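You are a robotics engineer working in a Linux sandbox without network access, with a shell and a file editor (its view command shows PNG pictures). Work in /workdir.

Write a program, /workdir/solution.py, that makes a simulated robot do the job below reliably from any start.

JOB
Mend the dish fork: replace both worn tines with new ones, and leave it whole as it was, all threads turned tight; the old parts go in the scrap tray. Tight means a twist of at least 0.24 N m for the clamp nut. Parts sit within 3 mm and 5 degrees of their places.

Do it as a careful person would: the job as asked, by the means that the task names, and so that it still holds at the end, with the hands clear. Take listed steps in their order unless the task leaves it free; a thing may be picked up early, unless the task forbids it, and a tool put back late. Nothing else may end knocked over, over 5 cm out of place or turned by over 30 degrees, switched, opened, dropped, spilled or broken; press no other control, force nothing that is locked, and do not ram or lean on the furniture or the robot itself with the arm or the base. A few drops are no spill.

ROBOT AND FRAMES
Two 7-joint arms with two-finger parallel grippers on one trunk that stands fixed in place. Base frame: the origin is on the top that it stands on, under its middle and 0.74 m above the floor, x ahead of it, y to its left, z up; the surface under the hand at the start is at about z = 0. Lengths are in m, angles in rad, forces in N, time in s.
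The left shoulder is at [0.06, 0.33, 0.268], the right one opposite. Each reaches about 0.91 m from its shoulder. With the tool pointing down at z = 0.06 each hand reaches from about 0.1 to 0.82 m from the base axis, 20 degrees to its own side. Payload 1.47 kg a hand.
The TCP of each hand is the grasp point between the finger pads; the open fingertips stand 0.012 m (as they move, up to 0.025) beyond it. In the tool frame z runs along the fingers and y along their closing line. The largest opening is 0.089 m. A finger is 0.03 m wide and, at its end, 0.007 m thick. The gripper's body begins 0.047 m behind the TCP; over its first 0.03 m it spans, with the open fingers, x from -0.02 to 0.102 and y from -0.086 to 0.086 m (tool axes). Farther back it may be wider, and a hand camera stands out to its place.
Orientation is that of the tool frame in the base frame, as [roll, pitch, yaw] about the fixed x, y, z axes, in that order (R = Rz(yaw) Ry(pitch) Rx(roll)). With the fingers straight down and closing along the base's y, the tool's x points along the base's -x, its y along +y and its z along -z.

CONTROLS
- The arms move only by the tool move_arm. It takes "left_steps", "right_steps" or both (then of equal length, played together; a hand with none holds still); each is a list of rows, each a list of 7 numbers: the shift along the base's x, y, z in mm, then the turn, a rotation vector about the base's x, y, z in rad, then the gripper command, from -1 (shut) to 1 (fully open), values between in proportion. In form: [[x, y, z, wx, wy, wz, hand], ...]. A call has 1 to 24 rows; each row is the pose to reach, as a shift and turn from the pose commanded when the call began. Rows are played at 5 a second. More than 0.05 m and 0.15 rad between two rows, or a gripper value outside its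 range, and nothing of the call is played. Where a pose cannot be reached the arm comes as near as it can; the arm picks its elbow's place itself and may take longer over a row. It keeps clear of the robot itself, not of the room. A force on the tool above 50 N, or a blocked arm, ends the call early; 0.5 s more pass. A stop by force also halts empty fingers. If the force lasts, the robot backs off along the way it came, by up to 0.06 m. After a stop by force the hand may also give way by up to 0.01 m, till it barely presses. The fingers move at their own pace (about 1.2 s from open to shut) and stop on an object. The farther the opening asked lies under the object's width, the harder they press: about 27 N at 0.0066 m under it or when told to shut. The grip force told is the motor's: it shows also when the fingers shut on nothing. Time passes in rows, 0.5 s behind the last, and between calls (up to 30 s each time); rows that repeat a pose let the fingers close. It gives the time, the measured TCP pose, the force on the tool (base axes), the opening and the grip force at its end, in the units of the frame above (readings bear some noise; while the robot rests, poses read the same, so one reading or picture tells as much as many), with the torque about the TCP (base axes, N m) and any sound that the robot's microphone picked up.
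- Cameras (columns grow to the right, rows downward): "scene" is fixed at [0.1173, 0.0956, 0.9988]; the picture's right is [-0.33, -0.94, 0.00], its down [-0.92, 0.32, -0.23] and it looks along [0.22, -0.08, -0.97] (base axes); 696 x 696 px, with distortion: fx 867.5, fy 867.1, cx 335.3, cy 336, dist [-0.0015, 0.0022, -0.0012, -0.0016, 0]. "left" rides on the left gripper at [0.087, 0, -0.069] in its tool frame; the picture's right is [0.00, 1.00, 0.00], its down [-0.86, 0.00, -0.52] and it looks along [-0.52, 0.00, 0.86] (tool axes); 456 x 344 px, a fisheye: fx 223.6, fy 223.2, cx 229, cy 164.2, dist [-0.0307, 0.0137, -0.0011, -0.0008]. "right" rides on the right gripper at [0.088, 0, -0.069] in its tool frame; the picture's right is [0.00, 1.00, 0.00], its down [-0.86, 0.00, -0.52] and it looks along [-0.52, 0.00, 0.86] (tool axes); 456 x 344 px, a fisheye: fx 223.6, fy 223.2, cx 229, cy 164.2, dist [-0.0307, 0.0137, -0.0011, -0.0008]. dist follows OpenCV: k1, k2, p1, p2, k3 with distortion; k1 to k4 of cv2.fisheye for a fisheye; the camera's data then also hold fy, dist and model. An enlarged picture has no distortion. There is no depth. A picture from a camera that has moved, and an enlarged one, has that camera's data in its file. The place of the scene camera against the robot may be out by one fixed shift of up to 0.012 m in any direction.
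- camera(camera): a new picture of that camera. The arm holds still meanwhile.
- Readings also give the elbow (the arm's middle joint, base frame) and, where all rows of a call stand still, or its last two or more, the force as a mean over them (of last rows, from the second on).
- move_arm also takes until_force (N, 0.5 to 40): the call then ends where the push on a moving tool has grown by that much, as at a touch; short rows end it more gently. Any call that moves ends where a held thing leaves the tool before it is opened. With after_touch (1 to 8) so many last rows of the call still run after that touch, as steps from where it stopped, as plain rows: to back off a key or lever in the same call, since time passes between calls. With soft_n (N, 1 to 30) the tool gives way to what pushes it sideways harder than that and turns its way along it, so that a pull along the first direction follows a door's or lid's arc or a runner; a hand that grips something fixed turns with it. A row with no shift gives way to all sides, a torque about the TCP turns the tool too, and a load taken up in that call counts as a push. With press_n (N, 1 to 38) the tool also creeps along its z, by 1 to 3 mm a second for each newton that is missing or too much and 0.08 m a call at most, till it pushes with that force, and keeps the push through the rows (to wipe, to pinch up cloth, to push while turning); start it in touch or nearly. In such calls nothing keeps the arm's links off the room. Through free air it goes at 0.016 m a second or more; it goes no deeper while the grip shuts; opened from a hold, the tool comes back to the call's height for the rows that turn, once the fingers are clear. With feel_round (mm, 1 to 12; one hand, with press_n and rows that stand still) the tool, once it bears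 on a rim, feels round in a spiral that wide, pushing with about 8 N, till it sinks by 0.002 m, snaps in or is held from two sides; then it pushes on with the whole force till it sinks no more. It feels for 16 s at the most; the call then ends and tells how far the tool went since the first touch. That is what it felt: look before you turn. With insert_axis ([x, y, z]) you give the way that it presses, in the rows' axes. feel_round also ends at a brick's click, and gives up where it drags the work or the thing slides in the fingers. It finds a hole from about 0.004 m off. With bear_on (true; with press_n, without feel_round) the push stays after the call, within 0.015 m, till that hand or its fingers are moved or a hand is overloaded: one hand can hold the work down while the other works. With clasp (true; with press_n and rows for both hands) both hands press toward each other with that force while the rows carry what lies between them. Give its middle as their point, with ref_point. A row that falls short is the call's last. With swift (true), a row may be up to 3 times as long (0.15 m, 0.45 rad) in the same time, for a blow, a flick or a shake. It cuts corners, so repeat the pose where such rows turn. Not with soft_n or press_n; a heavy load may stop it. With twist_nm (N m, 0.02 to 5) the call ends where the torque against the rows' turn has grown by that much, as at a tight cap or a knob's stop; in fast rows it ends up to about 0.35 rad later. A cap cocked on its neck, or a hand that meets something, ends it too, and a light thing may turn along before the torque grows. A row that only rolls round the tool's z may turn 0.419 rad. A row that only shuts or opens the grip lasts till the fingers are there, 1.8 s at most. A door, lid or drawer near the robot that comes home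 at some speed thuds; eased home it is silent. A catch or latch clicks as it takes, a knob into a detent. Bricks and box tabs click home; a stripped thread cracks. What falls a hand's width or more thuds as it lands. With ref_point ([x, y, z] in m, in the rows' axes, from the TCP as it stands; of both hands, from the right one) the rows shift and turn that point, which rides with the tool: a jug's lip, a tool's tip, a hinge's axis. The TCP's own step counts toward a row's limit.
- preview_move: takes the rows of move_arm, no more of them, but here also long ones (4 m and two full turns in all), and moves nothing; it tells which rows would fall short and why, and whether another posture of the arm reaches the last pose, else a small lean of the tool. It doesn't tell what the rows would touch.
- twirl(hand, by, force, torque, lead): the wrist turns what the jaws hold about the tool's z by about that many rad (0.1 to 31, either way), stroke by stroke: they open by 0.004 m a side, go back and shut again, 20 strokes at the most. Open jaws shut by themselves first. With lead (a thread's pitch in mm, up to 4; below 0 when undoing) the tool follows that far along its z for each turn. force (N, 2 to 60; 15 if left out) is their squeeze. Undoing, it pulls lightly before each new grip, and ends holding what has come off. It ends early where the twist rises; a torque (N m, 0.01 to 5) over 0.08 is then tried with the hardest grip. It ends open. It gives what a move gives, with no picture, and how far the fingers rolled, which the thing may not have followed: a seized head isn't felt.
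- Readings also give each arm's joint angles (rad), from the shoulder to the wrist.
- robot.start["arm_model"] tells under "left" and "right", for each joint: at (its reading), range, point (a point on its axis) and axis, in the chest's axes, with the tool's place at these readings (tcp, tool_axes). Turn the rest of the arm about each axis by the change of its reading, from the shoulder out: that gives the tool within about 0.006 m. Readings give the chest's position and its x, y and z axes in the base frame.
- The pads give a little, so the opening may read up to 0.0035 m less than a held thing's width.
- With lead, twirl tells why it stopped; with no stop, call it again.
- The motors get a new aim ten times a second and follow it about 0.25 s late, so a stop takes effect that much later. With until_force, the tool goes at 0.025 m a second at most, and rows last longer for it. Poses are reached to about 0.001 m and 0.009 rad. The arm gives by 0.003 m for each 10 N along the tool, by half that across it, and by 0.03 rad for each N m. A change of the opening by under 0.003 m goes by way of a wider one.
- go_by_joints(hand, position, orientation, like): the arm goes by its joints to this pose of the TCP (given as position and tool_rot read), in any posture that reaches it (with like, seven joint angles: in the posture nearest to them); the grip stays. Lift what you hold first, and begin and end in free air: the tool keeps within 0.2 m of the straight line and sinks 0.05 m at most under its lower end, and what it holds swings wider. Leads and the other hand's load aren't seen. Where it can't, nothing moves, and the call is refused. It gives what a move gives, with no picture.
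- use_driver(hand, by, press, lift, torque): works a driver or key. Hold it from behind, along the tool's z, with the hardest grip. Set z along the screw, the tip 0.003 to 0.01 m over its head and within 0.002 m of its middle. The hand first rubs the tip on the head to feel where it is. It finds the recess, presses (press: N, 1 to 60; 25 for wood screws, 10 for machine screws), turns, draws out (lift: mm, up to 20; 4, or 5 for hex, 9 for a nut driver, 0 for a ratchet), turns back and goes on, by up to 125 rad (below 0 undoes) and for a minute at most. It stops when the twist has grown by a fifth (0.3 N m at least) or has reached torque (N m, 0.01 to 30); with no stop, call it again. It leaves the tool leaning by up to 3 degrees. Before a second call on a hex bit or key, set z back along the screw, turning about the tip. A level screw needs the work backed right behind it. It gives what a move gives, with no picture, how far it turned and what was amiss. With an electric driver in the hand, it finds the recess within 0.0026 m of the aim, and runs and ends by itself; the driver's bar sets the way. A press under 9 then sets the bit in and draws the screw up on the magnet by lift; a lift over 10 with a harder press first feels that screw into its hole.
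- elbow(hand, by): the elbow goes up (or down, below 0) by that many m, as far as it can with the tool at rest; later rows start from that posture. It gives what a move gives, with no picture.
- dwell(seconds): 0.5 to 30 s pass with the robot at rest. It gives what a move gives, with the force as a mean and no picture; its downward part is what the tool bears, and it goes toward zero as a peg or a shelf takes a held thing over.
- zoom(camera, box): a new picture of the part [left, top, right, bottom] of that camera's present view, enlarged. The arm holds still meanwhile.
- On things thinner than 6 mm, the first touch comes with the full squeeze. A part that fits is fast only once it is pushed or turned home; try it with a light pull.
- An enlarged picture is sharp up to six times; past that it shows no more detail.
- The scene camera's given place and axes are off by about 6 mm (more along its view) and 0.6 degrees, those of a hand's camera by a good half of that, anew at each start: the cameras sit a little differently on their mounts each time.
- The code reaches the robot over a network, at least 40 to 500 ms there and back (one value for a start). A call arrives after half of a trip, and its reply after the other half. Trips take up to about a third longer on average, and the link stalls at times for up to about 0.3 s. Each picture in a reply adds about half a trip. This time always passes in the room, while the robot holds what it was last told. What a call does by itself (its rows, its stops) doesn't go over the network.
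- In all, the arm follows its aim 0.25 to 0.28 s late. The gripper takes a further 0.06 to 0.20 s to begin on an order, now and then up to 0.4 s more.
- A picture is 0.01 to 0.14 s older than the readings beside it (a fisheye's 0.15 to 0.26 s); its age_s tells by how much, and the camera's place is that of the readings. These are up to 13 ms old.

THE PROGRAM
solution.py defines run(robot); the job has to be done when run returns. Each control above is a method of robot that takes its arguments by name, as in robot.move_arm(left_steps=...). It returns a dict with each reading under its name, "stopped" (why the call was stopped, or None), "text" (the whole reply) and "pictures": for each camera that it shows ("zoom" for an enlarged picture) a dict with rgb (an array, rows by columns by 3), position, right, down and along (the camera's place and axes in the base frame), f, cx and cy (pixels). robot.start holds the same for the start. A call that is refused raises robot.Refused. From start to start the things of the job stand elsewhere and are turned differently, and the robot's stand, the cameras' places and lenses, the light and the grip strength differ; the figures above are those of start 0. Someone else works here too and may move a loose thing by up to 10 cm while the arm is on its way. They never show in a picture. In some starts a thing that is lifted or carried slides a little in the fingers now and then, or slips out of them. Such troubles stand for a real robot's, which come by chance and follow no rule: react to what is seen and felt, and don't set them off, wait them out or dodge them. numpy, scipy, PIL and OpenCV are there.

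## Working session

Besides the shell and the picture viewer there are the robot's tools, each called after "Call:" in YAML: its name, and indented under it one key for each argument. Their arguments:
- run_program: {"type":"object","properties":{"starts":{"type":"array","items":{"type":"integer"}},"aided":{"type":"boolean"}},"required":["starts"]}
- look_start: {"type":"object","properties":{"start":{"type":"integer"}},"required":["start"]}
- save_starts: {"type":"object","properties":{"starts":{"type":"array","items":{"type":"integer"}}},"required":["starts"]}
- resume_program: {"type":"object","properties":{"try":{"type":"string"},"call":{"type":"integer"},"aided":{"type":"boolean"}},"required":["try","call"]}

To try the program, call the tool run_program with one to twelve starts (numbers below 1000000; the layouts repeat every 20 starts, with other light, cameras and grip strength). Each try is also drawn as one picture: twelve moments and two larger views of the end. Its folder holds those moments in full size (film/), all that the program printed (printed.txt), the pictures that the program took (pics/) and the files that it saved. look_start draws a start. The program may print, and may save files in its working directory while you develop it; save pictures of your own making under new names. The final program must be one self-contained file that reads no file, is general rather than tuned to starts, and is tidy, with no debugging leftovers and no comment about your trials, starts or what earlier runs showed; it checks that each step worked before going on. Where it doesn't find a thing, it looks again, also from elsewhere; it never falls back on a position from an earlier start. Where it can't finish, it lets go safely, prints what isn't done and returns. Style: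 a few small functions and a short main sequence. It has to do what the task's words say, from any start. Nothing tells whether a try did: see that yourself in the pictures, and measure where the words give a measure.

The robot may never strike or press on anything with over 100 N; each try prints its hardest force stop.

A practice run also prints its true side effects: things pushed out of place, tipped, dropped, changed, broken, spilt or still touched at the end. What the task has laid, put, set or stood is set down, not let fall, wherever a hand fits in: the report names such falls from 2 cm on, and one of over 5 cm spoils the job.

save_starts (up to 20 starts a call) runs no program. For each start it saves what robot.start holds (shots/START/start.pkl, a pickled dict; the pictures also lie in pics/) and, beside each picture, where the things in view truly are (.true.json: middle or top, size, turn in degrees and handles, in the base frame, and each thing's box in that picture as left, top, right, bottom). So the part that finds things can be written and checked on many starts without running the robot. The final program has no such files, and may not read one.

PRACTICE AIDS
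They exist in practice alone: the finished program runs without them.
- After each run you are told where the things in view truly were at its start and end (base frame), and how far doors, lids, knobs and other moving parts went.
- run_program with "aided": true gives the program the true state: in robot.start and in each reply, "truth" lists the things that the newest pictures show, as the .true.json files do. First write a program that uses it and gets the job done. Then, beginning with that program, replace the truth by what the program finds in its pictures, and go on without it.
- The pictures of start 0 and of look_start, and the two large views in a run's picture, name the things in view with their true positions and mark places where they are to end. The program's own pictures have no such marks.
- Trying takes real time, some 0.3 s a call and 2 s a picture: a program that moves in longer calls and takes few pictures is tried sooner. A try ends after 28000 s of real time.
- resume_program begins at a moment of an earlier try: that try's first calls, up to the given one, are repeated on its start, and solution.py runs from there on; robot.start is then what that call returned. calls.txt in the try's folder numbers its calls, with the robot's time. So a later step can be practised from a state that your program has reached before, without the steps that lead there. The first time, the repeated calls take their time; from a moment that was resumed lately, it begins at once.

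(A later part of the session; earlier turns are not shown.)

```bash
cd /workdir; sed -n 1,460p dev/main.py
```

```text
"""Mend the dish fork: hood, nut and clamp plate off, worn tines to the scrap tray,
new tines onto the pins, then plate, nut and hood back on.

Lengths are in mm and angles in rad; poses are 4x4 matrices in the base frame.
The fork's frame has its origin on the table under the stud and x along the tines.
A part's frame has its origin on its underside; a tine's lies between its two holes.
"""
import contextlib
import functools
import itertools
import re
from collections import namedtuple

import cv2
import numpy as np
from scipy.ndimage import distance_transform_edt, gaussian_filter, map_coordinates
from scipy.optimize import least_squares
from scipy.spatial.transform import Rotation

PITCH = 1.25            # of the stud's thread
THREAD = 8.3            # the nut meets the thread this far above its seat
TWIST = 0.36            # N m on the clamp nut
SEAT_Z, PLATE_Z, NUT_Z, HOOD_Z = 45.0, 57.0, 67.0, 37.0
PIN_TOP, STUD_TOP, FORK_TOP = 63.5, 80.0, 94.0
TINE_Y = 26.0
WIDE_OPEN = 89.0
HOVER = 60.0            # the hand camera looks at a part from this far over its grasp
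TRIES = 8
PROBES = [(0.0, 0.0)] + [(0.8 * np.cos(a), 0.8 * np.sin(a)) for a in np.radians([0, 120, 240, 60, 180, 300])]
SURVEY_Z = 290.0
WRIST_REACH = (142.0, 620.0)  # from the shoulder
DOWN = np.diag([-1.0, 1.0, -1.0, 1.0])
FACES = np.vstack([np.eye(3), -np.eye(3)])
RANDOM = np.random.default_rng()
inv = np.linalg.inv


class Trouble(Exception):
    """A step did not come out as it should."""


class Lost(Trouble):
    """A part is nowhere to be seen, so that trying again is of no use."""


# ---------------------------------------------------------------- geometry

def pose(x=0.0, y=0.0, z=0.0, yaw=0.0):
    return offset([x, y, z, 0.0, 0.0, yaw])


def offset(steps):
    """Poses from shifts and rotation vectors (six numbers each)."""
    steps = np.asarray(steps, float)
    frames = np.zeros(steps.shape[:-1] + (4, 4))
    frames[..., :3, :3] = Rotation.from_rotvec(steps[..., 3:]).as_matrix()
    frames[..., :3, 3] = steps[..., :3]
    frames[..., 3, 3] = 1.0
    return frames


def apply(frame, points):
    return np.asarray(points, float) @ frame[:3, :3].T + frame[:3, 3]


def apply_all(frames, points):
    return points @ frames[:, :3, :3].transpose(0, 2, 1) + frames[:, None, :3, 3]


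def unit(vectors):
    return vectors / (np.linalg.norm(vectors, axis=-1, keepdims=True) + 1e-9)


def difference(goal, frame):
    """Shift and rotation vector, in base axes, that take frame to goal."""
    turn = Rotation.from_matrix(goal[:3, :3] @ frame[:3, :3].T).as_rotvec()
    return np.r_[goal[:3, 3] - frame[:3, 3], turn]


def stepped(frame, step):
    moved = offset([0, 0, 0, *step[3:]]) @ frame
    moved[:3, 3] = frame[:3, 3] + step[:3]
    return moved


def at_height(frame, z):
    return pose(z=z - frame[2, 3]) @ frame


def heading(frame):
    return np.arctan2(frame[1, 0], frame[0, 0])


def face_up(frame):
    """The axis of a frame that points most nearly up."""
    return FACES[np.argmax(FACES @ frame[2, :3])]


def wrap(angle):
    return (angle + np.pi) % (2 * np.pi) - np.pi


def apart(a, b):
    return float(np.hypot(*(a[:2, 3] - b[:2, 3])))


def grid(*axes):
    return np.stack(np.meshgrid(*axes, indexing="ij"), -1).reshape(-1, len(axes))


def box_points(box, spacing):
    return grid(*[np.linspace(lo, hi, 2 + int((hi - lo) / spacing)) for lo, hi in zip(*box)])


def clearance(points, solids):
    """Distance of each point from the nearest of the (frame, boxes) solids."""
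    least = np.full(len(points), np.inf)
    for frame, boxes in solids:
        local = apply(inv(frame), points)
        for lo, hi in boxes:
            outside = np.maximum(np.maximum(lo - local, local - hi), 0)
            least = np.minimum(least, np.linalg.norm(outside, axis=1))
    return least


def hidden(points, eye, boxes):
    """Which points lie behind one of the boxes as seen from eye."""
    rays = eye - points + 1e-9
    blocked = np.zeros(len(points), bool)
    for lo, hi in boxes:
        a, b = (lo + 0.2 - points) / rays, (hi - 0.2 - points) / rays
        enter, leave = np.minimum(a, b).max(1), np.maximum(a, b).min(1)
        blocked |= (leave > enter) & (leave > 0) & (enter < 1)
    return blocked


# ---------------------------------------------------------------- shapes

def box(x0, x1, y0, y1, z0, z1):
    return np.array([[x0, y0, z0], [x1, y1, z1]], float)


def box_edges(corners, spacing=4.0, lowest=-1.0, rounding=0.0):
    """Samples of a box's edges: point, tangent, the normals of the two faces, and rounding."""
    axes, rows = np.eye(3), []
    for a, side_b, side_c in itertools.product(range(3), (0, 1), (0, 1)):
        b, c = (a + 1) % 3, (a + 2) % 3
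        rest = corners[side_b, b] * axes[b] + corners[side_c, c] * axes[c]
        for along in np.arange(corners[0, a] + 3, corners[1, a] - 2.9, spacing):
            rows.append(np.r_[rest + along * axes[a], axes[a],
                              (2 * side_b - 1) * axes[b], (2 * side_c - 1) * axes[c], rounding])
    rows = np.array(rows)
    return rows[rows[:, 2] > lowest]


def ring(x, y, z, radius, face=1, count=16, lobes=0.0, rounding=None):
    """Samples of a circle on the upper or lower face; with rounding, of that face's lobed rim."""
    angle = np.arange(count) * 2 * np.pi / count
    out = np.stack([np.cos(angle), np.sin(angle), 0 * angle], 1)
    normal = np.tile([0.0, 0.0, face], (count, 1))
    r = (radius - lobes * np.cos(12 * angle))[:, None]
    tangent = unit(np.cross([0, 0, 1], out) + out * 12 * lobes * np.sin(12 * angle)[:, None] / r)
    other = normal if rounding is None else np.cross(tangent, [0, 0, 1])
    return np.hstack([[x, y, z] + r * out, tangent, normal, other, np.full((count, 1), rounding or 0.0)])


def tine_edges():
    """A bar with two holes at one end, which tapers toward a raised lip at the other."""
    profile = np.array([[x, 0, z] for x, z in ((-21.85, 0.15), (199.9, 0.15), (199.9, 16.9), (193.3, 16.9),
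                                               (186.4, 9.15), (22, 11.85), (-21.85, 11.85))])
    sides, across, rows = np.roll(profile, -1, 0) - profile, FACES[1], []
    normals = np.cross(across, unit(sides))
    for corner, side, normal, before in zip(profile, sides, normals, np.roll(normals, 1, 0)):
        for share in np.linspace(0, 1, 5 + int(np.linalg.norm(side) / 7))[1:-1]:
            rows += [[*corner + share * side + 9.85 * out, *unit(side), *normal, *out, 0] for out in (across, -across)]
        if normal @ before < 0.9:
            rows += [[*corner + y * across, *across, *normal, *before, 0] for y in range(-8, 9, 2)]
    return [rows] + [ring(x, 0, 6 + 6 * face, 3.3, face, 24) for x in (-12, 12) for face in (1, -1)]


def hood_edges():
    """A rounded shell, open below, with a notch in each long side."""
    shell, notch = box_edges(HOOD_BOX, rounding=2.0), box_edges(NOTCH, lowest=1)
    shell = shell[(shell[:, 2] > 1) | (abs(shell[:, 1]) > NOTCH[1, 1])]
    notch = notch[notch[:, 3] == 0]
    notch[:, 6:12] = np.tile(np.sign(notch[:, :3]) * [1, 0, 0], 2)
    return [shell, notch]


class Shape:
    """The edges that show in a picture, the boxes that hide some, and the outer box.

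    The fingers can close on the box body. The shape is the same in each of its twins' poses.
    The edges in the boxes telltale are those that tell which way up it is.
    """

    def __init__(self, edges, boxes, outer, colour, turns=1, flips=1, body=None, telltale=()):
        self.edges, self.boxes, self.outer, self.colour = np.vstack(edges), boxes, outer, colour
        self.telltale = [(np.eye(4), telltale)]
        self.middle, self.body = outer.mean(0), boxes[0] if body is None else body
        self.twins = [pose(*self.middle, 2 * np.pi * turn / turns) @ offset([0, 0, 0, np.pi * flip, 0, 0])
                      @ pose(*-self.middle) for flip in range(flips) for turn in range(turns)]

    def lying(self, up):
        """Its pose with its own direction up on top, on the level 0 and centred on the origin."""
        frame = np.eye(4)
        frame[:3, :3] = Rotation.align_vectors([[0, 0, 1]], [up])[0].as_matrix()
        corners = apply(frame, box_points(self.outer, np.inf))
        return pose(*-corners.mean(0)[:2], -corners[:, 2].min()) @ frame


HOOD_BOX = box(-27.5, 27.5, -45.5, 45.5, 0, 56)
NOTCH = box(-27.5, 27.5, -38, 38, 0, 22)
PLATE_BOX = box(-21, 21, -38, 38, 0, 10)
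NUT_BOX = box(-15.5, 15.5, -15.5, 15.5, 0, 18)
TINE_BOX = box(-22, 200, -10, 10, 0, 17)
TINE_BAR = box(-22, 200, -10, 10, 0, 12)
TINE_LIP = box(186, 201, -11, 11, 12, 18)
TINE_BOXES = [box(-22, 22, -10, 10, 0, 12), box(22, 200, -10, 10, 0, 9), box(193.5, 200, -10, 10, 0, 17)]
TRAY_BOX = box(-135, 135, -60, 60, 0, 30)
TRAY_WALLS = [box(-135, 135, y, y + 4, 0, 30) for y in (-60, 56)] + \
             [box(x, x + 4, -60, 60, 0, 30) for x in (-135, 131)]
BASE_PLATE = box(-99.6, 170, -49.5, 49.5, 0, 5)
TABS = box(-71.6, -48.3, -71.5, 71.5, 0, 5)
BLOCK = box(-33.6, 27.9, -45.5, 45.5, 5, HOOD_Z)
REST = box(142.5, 157.8, -41.8, 41.8, 5, SEAT_Z)
STAND = [BASE_PLATE, TABS, BLOCK, REST, box(-24, 24, -43, 43, 5, SEAT_Z),
         box(-77, -69, -46, 46, 5, FORK_TOP), box(-69, -54, -36, 36, 8, 82),
         box(-54, -27.6, -18, 18, 28, 65), box(-4, 4, -4, 4, 5, STUD_TOP)]

HOLES = [(0, 0, 4.7)] + [(x, y, 3.35) for x in (-12, 12) for y in (-TINE_Y, TINE_Y)]
HOOD = Shape(hood_edges(), [box(-26.5, 26.5, -44.5, 44.5, 22, 55)], HOOD_BOX, "grey", 2,
             body=box(-27.5, 27.5, -45.5, 45.5, 22, 56))
PLATE = Shape([box_edges(PLATE_BOX)] + [ring(x, y, 5 + 5 * face, radius, face)
                                        for x, y, radius in HOLES for face in (1, -1)],
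              [PLATE_BOX], PLATE_BOX, "grey", 2, 2)
NUT = Shape([ring(0, 0, 17.9, 15.6, 1, 72, 0.48, 1.6), ring(0, 0, 4.2, 15.6, -1, 72, 0.48, 1.6),
             ring(0, 0, 17.1, 4.55, 1, 24), ring(0, 0, 17.1, 6.25, 1, 24),
             ring(0, 0, 0, 7, -1, 24, rounding=0.0), ring(0, 0, 0, 4.55, -1, 24)],
            [box(-10, 10, -10, 10, 5, 16)], NUT_BOX, "red", 12, body=box(-15.5, 15.5, -15.5, 15.5, 4, 18))
NEW_TINE, WORN_TINE = (Shape(tine_edges(), TINE_BOXES, TINE_BOX, colour, body=TINE_BAR, telltale=[TINE_LIP])
                       for colour in ("blue", "tan"))
TRAY = Shape([box_edges(TRAY_BOX, 8.0, lowest=29)], TRAY_WALLS, TRAY_BOX, "red", 2)


def whole_fork():
    """The fork as it stands at first, with its hood and tines on."""
    tines = [TINE_BAR + [0, y, SEAT_Z] for y in (-TINE_Y, TINE_Y)]
    edges = [box_edges(b, 5.0, lowest=b[1, 2] - 1) for b in (BASE_PLATE, TABS, BLOCK, REST)]
    hood = box_edges(HOOD_BOX + [0, 0, HOOD_Z], 3.0, HOOD_Z + 1, rounding=2.0)
    return Shape(edges + [hood], STAND + tines + [HOOD.boxes[0] + [0, 0, HOOD_Z]],
                 box(-100, 170, -72, 72, 0, FORK_TOP), "tan")


WRIST = pose(z=-247)   # in the tool's frame


def fingertip(opening):
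    """How far the fingertips stand beyond the TCP; they swing on 55 mm links."""
    return float(np.sqrt(55.0 ** 2 - (opening / 2 - 9) ** 2) - 30)


def finger_boxes(opening):
    tip, boxes = fingertip(opening), []
    for thick, near, far in ((7.5, 0, 13), (14, 13, 38), (21, 38, 50), (33, 50, 62), (46, 62, 95)):
        y0, y1 = opening / 2, opening / 2 + thick
        boxes += [box(-15, 15, y0, y1, tip - far, tip - near),
                  box(-15, 15, -y1, -y0, tip - far, tip - near)]
    return boxes + [box(-33, 33, -53, 53, -150, -47)]


@functools.cache
def gripper_points(opening):
    """Points all over the fingers, the gripper's body and its camera, and more thinly over the wrist."""
    boxes = finger_boxes(opening) + [box(70, 114, -17, 17, -100, -60)]
    return np.vstack([box_points(b, 7.0) for b in boxes] + [box_points(box(-52, 52, -55, 55, -290, -80), 16.0)])


# ---------------------------------------------------------------- seeing

def log_colour(rgb):
    """Red and blue against green, and brightness, on a log scale."""
    light = np.log(rgb.astype(np.float32) + 4)
    return np.dstack([light[..., 0] - light[..., 1], light[..., 2] - light[..., 1], light[..., 1]])


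def table_colour(rgb):
    """The colour of the green table top in this camera."""
    colour = log_colour(rgb).reshape(-1, 3)
    colour = colour[colour[:, 2] > 4]
    greenest = np.median(colour[np.argsort(colour[:, 0] + 2 * colour[:, 1])[:len(colour) // 10]], 0)
    return np.median(colour[(abs(colour - greenest)[:, :2] < 0.1).all(1)], 0)


def colour_masks(colour):
    """Sorts colours, given against the table's, into those of the things."""
    red, blue, light = np.moveaxis(colour, -1, 0)
    masks = {"table": (abs(red) < 0.12) & (abs(blue) < 0.09) & (light > -0.6) & (light < 0.3),
             "blue": (blue > 0.28) & (blue + 0.35 * light > 0.22) & (red < 0.3),
             "tan": (red > 0.27) & (red < 0.65) & (blue < -0.07),
             "red": red > 0.7,
             "white": (red > 0.16) & (red < 0.5) & (abs(blue) < 0.09) & (light > 0.2)}
    masks["grey"] = ((red > 0.05) & (red < 0.6) & (blue > -0.12) & (light > -0.55)
                     & ~masks["table"] & ~masks["blue"])
    return masks


def sample(image, pixels):
    pixels = pixels.astype(np.float32)
    return cv2.remap(image, pixels[..., 0], pixels[..., 1], cv2.INTER_LINEAR,
                     borderMode=cv2.BORDER_CONSTANT, borderValue=(np.nan,) * 3)


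def level_grid(centre, radius, z, cell):
    """Points on a level plane in square cells, rows along x."""
    steps = np.arange(-radius, radius + 1, cell)
    return grid(centre[0] + steps, centre[1] + steps, [z]).reshape(len(steps), -1, 3)


class View:
    """A picture of a hand's camera, with where the hand and its fingers were."""

    def __init__(self, picture, hand):
        self.picture, self.hand, self.tool = picture, hand, hand.tool
        self.gripper = (hand.tool, finger_boxes(hand.opening))
        self.tone = cv2.GaussianBlur(np.sqrt(picture["rgb"].astype(np.float32) / 255), (0, 0), 0.8)

    @property
    def camera(self):
        return self.tool @ self.hand.mount

    def pixels(self, points):
        """Where points, given in the camera's frame, lie in the picture."""
        p, (x, y, z) = self.picture, np.moveaxis(points, -1, 0)
        if p.get("model") == "fisheye":
            r = np.hypot(x, y) + 1e-9
            angle = np.minimum(np.arctan2(r, z), 1.6)
            scale = angle * np.polyval([*p["dist"][::-1], 1.0], angle ** 2) / r
        else:
            scale = 1 / np.maximum(z, 1.0)
        return np.stack([p["cx"] + p["f"] * x * scale, p["cy"] + p.get("fy", p["f"]) * y * scale], -1)

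    def project(self, edges, frames):
        """For each pose: the edge samples' pixels, their normals there, and which face the camera."""
        relative = inv(self.camera) @ frames
        pixels = self.pixels(apply_all(relative, edges[:, :3]))
        tangent = self.pixels(apply_all(relative, edges[:, :3] + 0.1 * edges[:, 3:6])) - pixels
        rays = inv(relative)[:, None, :3, 3] - edges[:, :3]
        facing = np.maximum((rays * edges[:, 6:9]).sum(2), (rays * edges[:, 9:12]).sum(2)) > 0
        return pixels, unit(tangent[..., ::-1] * [-1, 1]), facing

    def colours(self, points):
        """The colour masks at rows of points."""
        pixels = self.pixels(apply(inv(self.camera), points))
        return colour_masks(sample(log_colour(self.picture["rgb"]), pixels) - self.hand.table)

    def evidence(self, shape, points):
        """1 where a point shows in the shape's colour, -1 where bare table shows."""
        masks = self.colours(points)
        return masks[shape.colour].astype(np.float32) - masks["table"]

    def visible(self, shape, placed, solids):
        """The shape's edge samples that this view should show, rounded edges where they are seen."""
        eye, edges = apply(inv(placed), self.camera[:3, 3]), shape.edges.copy()
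        points, tangent, first, second, rounding = np.split(edges, [3, 6, 9, 12], axis=1)
        outline = unit(np.cross(tangent, eye - points))
        outline *= np.sign((outline * (first + second)).sum(1, keepdims=True))
        crease = np.minimum(((eye - points) * first).sum(1), ((eye - points) * second).sum(1)) > 0
        points += rounding * (np.where(crease[:, None], unit(first + second), outline) - first - second)
        (pixels,), _, (facing,) = self.project(edges, placed[None])
        inside = ((pixels > 3) & (pixels < np.array(self.tone.shape[1::-1]) - 4)).all(1)
        edges = edges[facing & inside]
        for frame, boxes in [(placed, shape.boxes), self.gripper, *solids]:
            local = inv(frame) @ placed
            edges = edges[~hidden(apply(local, edges[:, :3]), apply(local, eye), boxes)]
        return edges

    def per_mm(self, edges, placed):
        """Pixels to the mm at the edges' middling distance."""
        return self.picture["f"] / max(np.median(apply(inv(self.camera) @ placed, edges[:, :3])[:, 2]), 60.0)

    def edge_scores(self, edges, frames, blur):
        """For each of many poses, how much edge the picture has where the shape would."""
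        blur = max(blur * self.per_mm(edges, frames[0]), 1.0)
        tone = cv2.GaussianBlur(self.tone, (0, 0), blur)
        gx, gy = (cv2.Sobel(tone, -1, i, 1 - i, scale=blur / 8) for i in (1, 0))
        tensor = np.dstack([(gx * gx).sum(2), (gx * gy).sum(2), (gy * gy).sum(2)])
        scores = []
        for batch in np.array_split(frames, 1 + len(frames) // 500):
            pixels, normals, facing = self.project(edges, batch)
            xx, xy, yy = np.moveaxis(np.nan_to_num(sample(tensor, pixels)), -1, 0)
            nx, ny = np.moveaxis(normals, -1, 0)
            across = xx * nx * nx + 2 * xy * nx * ny + yy * ny * ny
            strength = np.sqrt(abs(across)) - np.sqrt(abs(xx + yy - across))
            scores.append((np.sqrt(np.clip(strength / 0.03, 0, 1)) * facing).sum(1) / (facing.sum(1) + 1))
        return np.concatenate(scores)

    def edges_near(self, edges, placed, reach):
        """The picture's edge across each sample, up to about reach mm off: place, normal, weight."""
        (pixels,), (normals,), _ = self.project(edges, placed[None])
        reach = max(reach * self.per_mm(edges, placed), 1.5)
        steps = np.arange(-2 * reach, 2 * reach + 0.1, 0.25)
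        profile = sample(self.tone, pixels[:, None] + steps[:, None] * normals[:, None])
        slope = np.nan_to_num(np.linalg.norm(profile[:, 6:] - profile[:, :-6], axis=2))
        peak = (slope[:, 1:-1] >= slope[:, 2:]) & (slope[:, 1:-1] > slope[:, :-2])
        slope, steps = slope[:, 1:-1] * peak, steps[4:-4]
        best = (slope * np.exp(-(steps / reach) ** 2)).argmax(1)
        strength = slope[np.arange(len(best)), best]
        return pixels + steps[best, None] * normals, normals, np.clip(strength / 0.04 - 0.2, 0, 1)


def spot(views, shape, centre, radius, z):
    """Rough poses of upright things with the shape's colour and outline on the level z, best first."""
    cell, size = 3.0, shape.outer[1] - shape.outer[0]
    points = level_grid(centre, radius, z + 0.7 * size[2], cell)
    evidence = np.clip(sum(view.evidence(shape, points) for view in views), -1, 1)
    around_origin = level_grid((0, 0), cell * int(size.max() / 4), 0, cell)
    best, turn = np.full(evidence.shape, -9.0), np.zeros(evidence.shape)
    for yaw in np.arange(0, np.pi, 8 / size.max()):
        beyond = (abs(apply(pose(yaw=-yaw), around_origin)) - size / 2)[..., :2].max(-1)
        inner, around = beyond < 0, (beyond > 1.5) & (beyond < 12)
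        kernel = (inner / inner.sum() - around / around.sum()).astype(np.float32)
        score = cv2.filter2D(evidence, -1, kernel, borderType=cv2.BORDER_CONSTANT)
        turn[score > best] = yaw
        best = np.maximum(best, score)
    best[cv2.blur((evidence > 0).astype(np.float32), (5, 5)) < 0.05] -= 0.3
    found = []
    while best.max() > 0.75 and len(found) < 4:
        index = np.unravel_index(best.argmax(), best.shape)
        middle = pose(*points[index][:2], z, turn[index])
        found.append(middle @ pose(-shape.middle[0]))
        best[(abs(apply(inv(middle), points)[..., :2]) < 0.75 * size[:2]).all(-1)] = -9
    return found


def align(views, shape, placed, reaches, pivot, spread, solids=(), mount=False):
    """Draws the shape's edges onto those in the views; gives its pose and the share that agree.

    The pose may change about the frame pivot, on the axes where spread is not zero.
    With mount, the camera's place on the hand is found along with it.
    """
    hand, free = views[0].hand, np.flatnonzero(spread)
    scale = np.r_[np.asarray(spread)[free], [4.0] * 3 * mount, [0.008] * 3 * mount]
    start, start_mount, x = placed, hand.mount, np.zeros(len(scale))

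    def unpack(x):
        step = np.zeros(6)
        step[free] = (x * scale)[:len(free)]
        camera = start_mount @ offset((x * scale)[len(free):]) if mount else start_mount
        return pivot @ offset(step) @ inv(pivot) @ start, camera

    def misses(x):
        frame, camera = unpack(x)
        return np.concatenate([
            ((view.pixels(apply(inv(view.tool @ camera) @ frame, edges[:, :3])) - found) * normals).sum(1)
            / per_mm for view, per_mm, edges, found, normals, _ in pairs])

    for reach in reaches:
        seen = [(view, view.visible(shape, placed, solids)) for view in views]
        pairs = [(view, view.per_mm(edges, placed), edges, *view.edges_near(edges, placed, reach))
```

```bash
cd /workdir; sed -n 460,900p dev/main.py
```

```text
        pairs = [(view, view.per_mm(edges, placed), edges, *view.edges_near(edges, placed, reach))
                 for view, edges in seen if len(edges) > 20]
        if not pairs:
            return start, 0.0
        weight = np.concatenate([pair[-1] for pair in pairs])
        x = least_squares(lambda x: np.r_[misses(x) * weight, 0.3 * x], x,
                          loss="cauchy", f_scale=reach / 3, max_nfev=8).x
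        placed, hand.mount = unpack(x)
    met = (abs(misses(x)) < 0.45) & (weight > 0.1)
    telling = met[clearance(np.vstack([pair[2][:, :3] for pair in pairs]), shape.telltale) == 0]
    return placed, min(met.mean(), telling.mean() + 0.15 if len(telling) > 60 else 1.0)


def locate(view, shape, guess, pivot, spread, solids=()):
    """Searches the poses within spread of guess; gives the best and the share of edges met."""
    edges = view.visible(shape, guess, solids)
    if len(edges) <= 20:
        return guess, 0.0
    lever = np.percentile(np.linalg.norm(apply(inv(pivot) @ guess, edges[:, :3]), axis=1), 80)
    levers, cell = np.array([1, 1, 1, lever, lever, lever]), 1.2
    while np.prod(2 * (levers * spread // cell) + 1) > 8000:
        cell *= 1.1
    cells = grid(*[np.arange(-n, n + 1) for n in levers * spread // cell])
    frames = pivot @ offset(cells * cell / levers) @ inv(pivot) @ guess
    scores, fits = view.edge_scores(edges, frames, cell / 2), []
    while len(fits) < 3 and scores.max() > 0:
        best = scores.argmax()
        fits.append(align([view], shape, frames[best], (cell, 0.8, 0.5), pivot, spread, solids))
        scores[abs(cells - cells[best]).max(1) <= 1] = 0
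    return max(fits, key=lambda fit: fit[1], default=(guess, 0.0))


def colour_field(views, shape, centre, radius, barred):
    """Gives a measure of how a point stands out in the shape's colour in all views, and likely points."""
    cell = 4.0
    voxels = np.stack([level_grid(centre, radius, z, cell) for z in np.arange(0, 150, cell)], 2)
    points = voxels.reshape(-1, 3)
    field = np.mean([view.evidence(shape, points.reshape(len(voxels), -1, 3)) for view in views], 0)
    field = field.reshape(voxels.shape[:3])
    field = 0.7 * (field - 0.7 * gaussian_filter(field, 3.0))
    field = gaussian_filter(np.where(barred(points).reshape(field.shape), -0.5, field), 0.7)
    odds = np.clip(field, 1e-3, 1).ravel() ** 4
    return (lambda places: map_coordinates(field, np.moveaxis(places - points[0], -1, 0) / cell, order=1),
            points[RANDOM.choice(len(points), 14000, p=odds / odds.sum())])


def grounded(shape, frames):
    """The poses, lifted where they would reach under the table."""
    lowest = apply_all(frames, box_points(shape.outer, np.inf))[..., 2].min(1)
    return offset(np.outer(np.maximum(-lowest, 0), np.eye(6)[2])) @ frames


def distinct(shape, frames, count, spacing):
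    """The first so many poses that differ from each other."""
    corners = apply_all(frames, shape.outer * 0.5 + shape.middle * 0.5).reshape(len(frames), -1)
    left, kept = np.ones(len(frames), bool), []
    while left.any() and len(kept) < count:
        kept.append(left.argmax())
        left &= abs(corners - corners[kept[-1]]).max(1) > spacing
    return frames[kept]


def hunt(views, shape, last, radius, barred):
    """Rough poses, best first, of a thing that lies any way up within radius of its last pose.

    Random poses are bred by how well colour and edges agree with them in all the views.
    """
    middle, edges = pose(*shape.middle), shape.edges[::1 + len(shape.edges) // 130]
    colour, likely = colour_field(views, shape, apply(last, shape.middle), radius, barred)
    inner = edges[::2, :3] - 2 * (edges[::2, 6:9] + edges[::2, 9:12])
    quarters = offset(np.c_[np.zeros((24, 3)), Rotation.create_group("O").as_rotvec()])
    lever = np.r_[1, 1, 1, np.linalg.norm(np.cross(np.eye(3), shape.outer[1] - shape.middle), axis=1)]
    anywhere = offset(np.c_[likely, RANDOM.uniform(-np.pi, np.pi, (len(likely), 1)) * [0, 0, 1]])
    nearby = last @ middle @ offset(RANDOM.normal(size=(6000, 6)) * 12 / lever)
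    frames = np.vstack([anywhere @ RANDOM.choice(quarters, len(likely)), nearby]) @ inv(middle)
    frames[::2, 2, 3] -= RANDOM.uniform(0, 200, len(frames) // 2)
    for step in (12, 9, 7, 5, 4, 3, 2.5, 2, 1.5):
        frames = grounded(shape, frames)
        scores = colour(apply_all(frames, inner)).mean(1)
        fair = np.argsort(-scores)[:3000]
        scores = scores[fair] + 2 * np.mean([view.edge_scores(edges, frames[fair], step / 3) for view in views], 0)
        best = distinct(shape, frames[fair[np.argsort(-scores)]], 150, 5.0)
        parents = best[(len(best) * RANDOM.random(4500) ** 2).astype(int)]
        steps = RANDOM.normal(size=(4500, 6)) * RANDOM.uniform(0, step, (4500, 1)) / lever
        turns = np.where(RANDOM.random((4500, 1, 1)) < 0.2, RANDOM.choice(quarters, 4500), np.eye(4))
        frames = np.vstack([best, parents @ middle @ offset(steps) @ turns @ inv(middle)])
    return best


def refine(views, shape, rough, solids):
    """The exact pose from a rough one, flat on the table if that fits as well, and the share of edges met."""
    reaches, pivot = (2.5, 1.5, 1.0, 0.7), pose(*apply(rough, shape.middle))
    free, share = align(views, shape, rough, reaches, pivot, (6, 6, 6, 0.2, 0.2, 0.2), solids)
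    lying = shape.lying(face_up(free))
    place = free @ inv(lying)
    if abs(place[2, 3]) < 5:
        flat = pose(*place[:2, 3], 0, heading(place)) @ lying
        flat, flat_share = align(views, shape, flat, reaches, pivot, (6, 6, 0, 0, 0, 0.2), solids)
        if flat_share > share - 0.06:
            return flat, max(share, flat_share)
    return free, share * (apply(free, shape.edges[:, :3])[:, 2].min() > -3.5)


def best_fit(views, shape, roughs, solids):
    """Refines rough poses, and the best one turned over too; gives that which explains the most edges."""
    def merit(fit):
        return (fit[1] - 0.3) * sum(len(view.visible(shape, fit[0], solids)) for view in views) ** 0.7

    best = max((refine(views, shape, rough, solids) for rough in roughs), key=merit)
    over = pose(*shape.body.mean(0)) @ offset([0, 0, 0, np.pi, 0, 0]) @ pose(*-shape.body.mean(0))
    return max(best, refine(views, shape, best[0] @ over, solids), key=merit)


def solve_mount(views, guesses, shape):
    """The fork's pose and the camera's place on the hand that fit all views at once."""
    hand = views[0].hand
    rows = np.vstack([np.hstack([view.camera[:3, :3], -np.eye(3)[:, :2]]) for view in views])
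    fit = np.linalg.lstsq(rows, -np.concatenate([guess[:3, 3] for guess in guesses]), rcond=None)[0]
    hand.mount = hand.mount @ pose(*fit[:3])
    fork = pose(*fit[3:], 0, np.angle(sum(np.exp(1j * heading(guess)) for guess in guesses)))
    return align(views, shape, fork, (1.5, 1.0, 0.7, 0.5), fork, (5, 5, 0, 0, 0, 0.03), mount=True)


# ---------------------------------------------------------------- moving

class Hand:
    """One arm: its readings, the pose it was last told, its camera and what it holds."""

    def __init__(self, robot, side):
        self.robot, self.side, self.held, self.skyline, self.snapped = robot, side, None, FORK_TOP, True
        self.read(robot.start)
        self.aim, self.asked = self.tool, self.opening
        self.shoulder = 1000 * np.array(robot.start["arm_model"][side]["point"][0][:2])
        picture = robot.start["pictures"][side]
        camera = pose(*1000 * np.asarray(picture["position"]))
        camera[:3, :3] = np.column_stack([picture["right"], picture["down"], picture["along"]])
        self.mount, self.table = inv(self.tool) @ camera, table_colour(picture["rgb"])
        self.first_view = View(picture, self)

    def read(self, reply):
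        reading = {key[len(self.side) + 1:]: value for key, value in reply.items()
                   if key.startswith(self.side + "_")}
        self.tool = pose(*1000 * np.array(reading["position"]))
        self.tool[:3, :3] = Rotation.from_euler("xyz", reading["tool_rot"]).as_matrix()
        self.opening, self.squeeze = 1000 * reading["opening"], reading["grasp_force"]
        self.joints, self.force = reading["joint angles"], reading["contact_force"]
        for sound in re.findall(r"\b(snap|pop)\b", reply["text"].partition("heard:")[2]):
            self.snapped = sound == "snap"
        return reply["stopped"]

    def bearing(self, frame):
        x, y = frame[:2, 3] - self.shoulder
        return np.arctan2(y, x)

    def radius(self, frame):
        return np.hypot(*(frame[:2, 3] - self.shoulder))

    def wrist_turn(self, tool):
        """How far the camera points away from the line out of the shoulder."""
        return abs(wrap(heading(tool) - self.bearing(tool)))

    def reaches(self, tool):
        """Whether the arm can hold the tool there, clear of the trunk and the other arm."""
        wrist = tool @ WRIST
        outline = apply(tool, [[0, 0, 0], [0, 60, -40], [0, -60, -40], [95, 0, -80], WRIST[:3, 3]])[:, :2]
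        span, lean = np.hypot(self.radius(wrist) - 76, wrist[2, 3] - 268), np.hypot(*tool[:2, 2])
        return (WRIST_REACH[0] < span < WRIST_REACH[1] and self.wrist_turn(tool) < np.pi - 0.2 - 0.3 * lean
                and (np.hypot(*outline.T) > [75, 58, 58, 35, 75]).all()
                and (np.hypot(*(outline - self.shoulder * [1, -1]).T) > [125, 102, 102, 85, 142 + 90 * lean]).all())

    def path(self, goal, stride):
        """Poses from the aim to goal, swung round the shoulder, within the wrist's range."""
        swing = wrap(self.bearing(goal) - self.bearing(self.aim))
        turn = wrap(heading(goal) - heading(self.aim))
        wrist = self.joints[6] + turn - swing
        if abs(wrist) > 3.25 and abs(turn - swing) > 0.3:
            turn -= 2 * np.pi * np.sign(wrist)
        tilt = Rotation.from_matrix((inv(pose(yaw=turn) @ self.aim) @ goal)[:3, :3]).as_rotvec()
        radii, rise = [self.radius(self.aim), self.radius(goal)], goal[2, 3] - self.aim[2, 3]
        length = np.linalg.norm([swing * max(radii), radii[1] - radii[0], rise])
        count = int(max(length / stride, (abs(turn) + np.linalg.norm(tilt)) / 0.13)) + 1
        frames = []
        for share in np.arange(1, count + 1) / count:
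            frames.append(pose(yaw=share * turn) @ self.aim @ offset([0, 0, 0, *(share * tilt)]))
            angle, radius = self.bearing(self.aim) + share * swing, np.interp(share, (0, 1), radii)
            frames[-1][:2, 3] = self.shoulder + radius * np.array([np.cos(angle), np.sin(angle)])
            frames[-1][2, 3] = self.aim[2, 3] + share * rise
        return frames

    def rows(self, frames):
        grip = float(np.clip(2 * self.asked / WIDE_OPEN - 1, -1, 1))
        return {self.side + "_steps": [[*difference(frame, self.aim).tolist(), grip] for frame in frames]}

    def can_lean(self, tool):
        """Whether the arm's joints can follow all the way to a pose with the tool leaning."""
        hover = tool @ pose(z=-HOVER)
        frames = [at_height(frame, max(frame[2, 3], 150)) for frame in self.path(hover, 35.0)]
        frames = frames[::-1 - len(frames) // 22][::-1] + [hover, tool]
        return "fall short" not in self.robot.preview_move(**self.rows(frames))["text"]

    def play(self, frames, **options):
        """Runs through the poses; gives the reason if it was stopped on the way."""
        for first in range(0, len(frames), 24):
            batch = frames[first:first + 24]
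            stopped = self.read(self.robot.move_arm(**self.rows(batch), **options))
            self.aim = self.tool if stopped else batch[-1]
            self.check_load()
            if stopped:
                return stopped
        return None

    def move(self, goal, opening=None, stride=None, **options):
        """Goes through free air, gently when loaded, and checks that it has arrived."""
        self.asked = self.asked if opening is None else opening
        stopped = self.play(self.path(goal, stride or (22.0 if self.held else 35.0)) + [goal], **options)
        miss = difference(self.tool, self.aim)
        if stopped or np.linalg.norm(miss[:3]) > 6 or np.linalg.norm(miss[3:]) > 0.06:
            self.play(self.path(self.tool, 5.0), until_force=15)
            self.aim = self.tool
            raise Trouble(f"the {self.side} hand did not arrive ({stopped})")
        self.aim = stepped(self.aim, 0.35 * miss)

    def settle(self, goal, point=(0, 0, 0), within=0.5):
        """Moves warily to goal until a point that rides with the tool is truly over its place."""
        for _ in range(5):
            self.move(goal, stride=5.0, until_force=12)
            miss = apply(goal, point) - apply(self.tool, point)
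            if np.hypot(*miss[:2]) < within and np.linalg.norm(difference(goal, self.tool)[3:]) < 0.009:
                return

    def lower(self, z, force=4.0):
        """Goes straight down to z, or until it touches."""
        self.play(self.path(at_height(self.aim, z), 2.0), until_force=force)

    def press_home(self, force):
        """Feels for the way in and pushes; then takes off what is left of the push."""
        self.play([self.aim] * 8, press_n=force, feel_round=3)
        self.play([pose(z=0.45 * self.force[2]) @ self.aim] * 2)
        self.aim = self.tool

    def rise(self, z, stride=None):
        if self.aim[2, 3] < z - 1:
            self.move(at_height(self.aim, z), stride=stride)

    def travel(self, goal, opening=None):
        """Up over everything on the table, across, and down to goal."""
        step = difference(goal, self.aim)
        if np.hypot(*step[:2]) > 10 or np.linalg.norm(step[3:]) > 0.15:
            points = gripper_points(0)
            if self.held:
                points = np.vstack([points, self.held.corners(0, self.held.in_hand)])
            height = self.skyline + 20 - min((points @ tool[2, :3]).min() for tool in (self.aim, goal))
            self.rise(height)
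            self.unwind()
            self.move(at_height(goal, max(height, goal[2, 3])), opening)
            if abs(self.joints[1]) > 0.15 and abs(self.joints[2]) > 0.45:
                self.read(self.robot.elbow(hand=self.side, by=0.3))
        if abs(difference(goal, self.aim)[:3]).max() > 1 or opening not in (None, self.asked):
            self.move(goal, opening)

    def stretch(self, bearing, radius):
        """Goes by its joints to the plain posture with the elbow up, high over the table."""
        place = pose(*self.shoulder, 350, bearing) @ pose(radius)
        joints = [-np.sign(self.shoulder[1]) * bearing, 0, 0, 1.7, 0, 1.4, 0]
        with contextlib.suppress(self.robot.Refused):
            self.read(self.robot.go_by_joints(hand=self.side, position=(place[:3, 3] / 1000).tolist(),
                                              orientation=[np.pi, 0.0, bearing], like=joints))
            self.aim = self.tool
        self.check_load()

    def unwind(self):
        """Puts right an arm that has rolled far round above or below its elbow."""
        if abs(self.joints[2]) > 1.45 or abs(self.joints[4]) > 2.0:
            self.rise(350)
            self.stretch(np.clip(self.bearing(self.aim), -1.0, 0.5), 400)

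    def park(self):
        """Swings out to its own side, with its elbow out of the other arm's way."""
        side = np.sign(self.shoulder[1])
        goal = pose(yaw=0.9 * side - self.bearing(self.aim)) @ self.aim
        goal[:3, 3] = apply(pose(*self.shoulder, 350, 0.9 * side), (290, 0, 0))
        self.rise(350)
        self.move(goal)
        self.stretch(1.8 * side, 520)

    def set_fingers(self, opening):
        self.asked = opening
        self.play([self.aim, self.aim])

    def let_go(self, opening):
        """Opens, and draws back along the fingers."""
        self.held = None
        self.set_fingers(opening)
        self.move(self.aim @ pose(z=-HOVER), stride=15.0)

    def grips(self, width):
        return abs(self.opening - width + 1) < 3.5 and self.squeeze > 8

    def check_load(self):
        part = self.held
        if part and not self.grips(part.grasp.width):
            self.held, self.asked = None, part.grasp.opening
            part.lost, part.pose = True, self.tool @ part.in_hand
            raise Trouble(f"the {part.name} has left the fingers")

    def get_clear(self):
        self.play(self.path(self.aim @ pose(z=-30), 6.0), until_force=15)
        self.unwind()

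    def twirl(self, turns, **options):
        reply = self.robot.twirl(hand=self.side, by=2 * np.pi * turns,
                                 lead=float(np.sign(turns)) * PITCH, **options)
        stopped = self.read(reply)
        self.aim, self.asked = self.tool, self.opening
        return stopped or ""

    def look(self, points=None):
        """A picture of the whole view, or an enlarged one that takes in the points."""
        if points is None:
            return View(self.robot.camera(camera=self.side)["pictures"][self.side], self)
        pixels = self.first_view.pixels(apply(inv(self.tool @ self.mount), points))
        first, last = np.array([[45, 2], [411, 290]])
        corners = [*np.clip(pixels.min(0), first, last - 40), *np.clip(pixels.max(0), first + 40, last)]
        return View(self.robot.zoom(camera=self.side, box=[int(v) for v in corners])["pictures"]["zoom"], self)


# ---------------------------------------------------------------- the parts

# The tool's pose in the part's frame, the part's width there, the opening to come with, how the part
# is then to lie when set down (None for a grasp that fits it to the fork), and whether to turn it end over end.
Grasp = namedtuple("Grasp", "tool width opening lay end_over", defaults=[False])


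def upright_grasps(width, opening, tip_height, places, yaws):
    """Grasps from above with the fingertips so high over the part's underside."""
    return [Grasp(pose(x, 0, tip_height + fingertip(width), yaw) @ DOWN, width, opening, None)
            for x in places for yaw in yaws]


def reach_in(shape, up, side, lean, lay, floor=2.0, shift=0.0):
    """Two grasps from the side up, leaning toward side, with the fingertips clear of both opposite faces."""
    closing, along = np.cross(up, side), -np.cos(lean) * up - np.sin(lean) * side
    size = shape.body[1] - shape.body[0]
    width, tip = abs(closing @ size), shape.body.mean(0) + up * abs(up @ size) / 2 + side * shift + 30 * along
    for face, share in [(up, np.sin(lean))] + [(side, np.cos(lean))] * int(lean > 0):
        tip = tip + face * max((shape.outer @ face).min() + floor + 15 * share - tip @ face, 0)
    for sign in (1, -1):
        tool = pose(*tip - fingertip(width) * along)
        tool[:3, :3] = np.column_stack([sign * np.cross(closing, along), sign * closing, along])
        yield Grasp(tool, width, min(width + 11, WIDE_OPEN), lay)


class Part:
    """A loose part: its shape, where it was last seen, and the ways to grasp it."""

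    def __init__(self, name, shape, placed, grasps=()):
        self.name, self.shape, self.pose, self.grasps = name, shape, placed, list(grasps)
        self.grasp = self.in_hand = None
        self.lost, self.misses = False, 0

    @property
    def middle(self):
        return apply(self.pose, self.shape.middle)

    def corners(self, margin, placed=None):
        outer = self.shape.outer + np.array([[-margin, -margin, 0], [margin, margin, 0]])
        return apply(self.pose if placed is None else placed, box_points(outer, 40.0))

    def off_place(self, goal):
        """Distance of its middle from where it belongs, and the angle that it is out."""
        return (np.linalg.norm(self.middle - apply(goal, self.shape.middle)),
                min(np.linalg.norm(difference(goal @ twin, self.pose)[3:]) for twin in self.shape.twins))

    def found_at(self, placed):
        """Takes the twin of a pose that is most nearly upright and turned as before."""
        self.lost = False
        self.pose = max((placed @ twin for twin in self.shape.twins), key=lambda frame: (
            2 * abs(frame[2, :3]).max() + frame[2, 2] + 0.001 * np.trace(frame[:3, :3].T @ self.pose[:3, :3])))

    def ways(self, placed):
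        """The grasps that lead on when it lies so, and those that only move it elsewhere."""
        shape, up = self.shape, face_up(placed)
        size = shape.body[1] - shape.body[0]
        sides = [side for side in FACES if side @ up == 0 and abs(np.cross(up, side) @ size) < 80]
        shifts = (0, 25, 50, 75, 100) if size[0] > 150 else (0,)
        moving = [grasp._replace(opening=min(grasp.width + gap, WIDE_OPEN)) for lean, gap, floor, shift, side
                  in itertools.product((0.0, 0.35, 0.7), (11, 6), (2.0, 7.0), shifts, sides)
                  for grasp in reach_in(shape, up, side, lean, shape.lying(up), floor, shift)]
        if up[2] > 0:
            return self.grasps, moving
        if shape is NEW_TINE and up[2] < 0:
            return [grasp._replace(end_over=True) for floor in (3.0, 6.5) for side in sides
                    for grasp in reach_in(shape, up, side, 0.9, shape.lying(up), floor, 100)], moving
        if size[0] > 150:
            # Set down half rolled over, a bar that lay on its side falls flat.
            rolled = pose(z=2) @ shape.lying(0.95 * up + FACES[2])
            return [grasp._replace(opening=grasp.width + 6) for side in sides if up[1]
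                    for grasp in reach_in(shape, up, side, 0.0, rolled, 12.5)], moving
        best = max(side[2] for side in sides)
        return [grasp for lean in np.radians([45, 30, 60]) for side in sides if side[2] == best
                for grasp in reach_in(shape, up, side, lean, shape.lying(side))], moving


def tine(name, shape, placed):
    grasps = [grasp for opening, tip in ((33, 1.5), (27, 1.5), (27, 7)) for grasp in
              upright_grasps(20, opening, tip, (70, 56, 84, 98), [0])
              + upright_grasps(20, opening, tip, (108, 94, 122, 136, 150), [np.pi])]
    return Part(name, shape, placed, grasps)


def yaw_spread(part):
    return np.pi / 12 if part.shape is NUT else 0.07


class Bench:
    """The fork, the parts around it and the hand that works on them."""

    def __init__(self, robot):
        self.hand, self.spare = Hand(robot, "left"), Hand(robot, "right")
        self.fork, self.room, self.parts, self.bad_places = None, None, [], []

    def solids(self, but=None):
        return [(self.fork, STAND)] + [(part.pose, part.shape.boxes) for part in self.parts
                                       if part is not but and part is not self.hand.held]

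    # ---- finding

    def overlook(self, point, count=4, height=SURVEY_Z):
        """Takes the camera over a point on the table, to one side of it after another."""
        hand, tools, stands = self.hand, [], grid(np.arange(160, 421, 20), np.arange(-300, 900, 20))
        own, other = (np.hypot(*(stands - arm.shoulder).T) for arm in (hand, self.spare))
        stands = stands[(own > 260) & (own < 600) & (other > 260)]
        for turn in np.pi * np.array([0, 0.5, 1, -0.5, 0.25, -0.75, -0.25, 0.75]):
            tool = pose(*point[:2], height, hand.bearing(pose(*point)) + np.pi / 2 + turn) \
                @ pose(20 - 0.45 * height) @ DOWN
            tool[:2, 3] = stands[np.hypot(*(stands - tool[:2, 3]).T).argmin()]
            tools.append(tool)
        for tool in [tool for tool in tools if hand.reaches(tool)][:count]:
            hand.travel(tool, None if hand.held else WIDE_OPEN)
            yield hand
```

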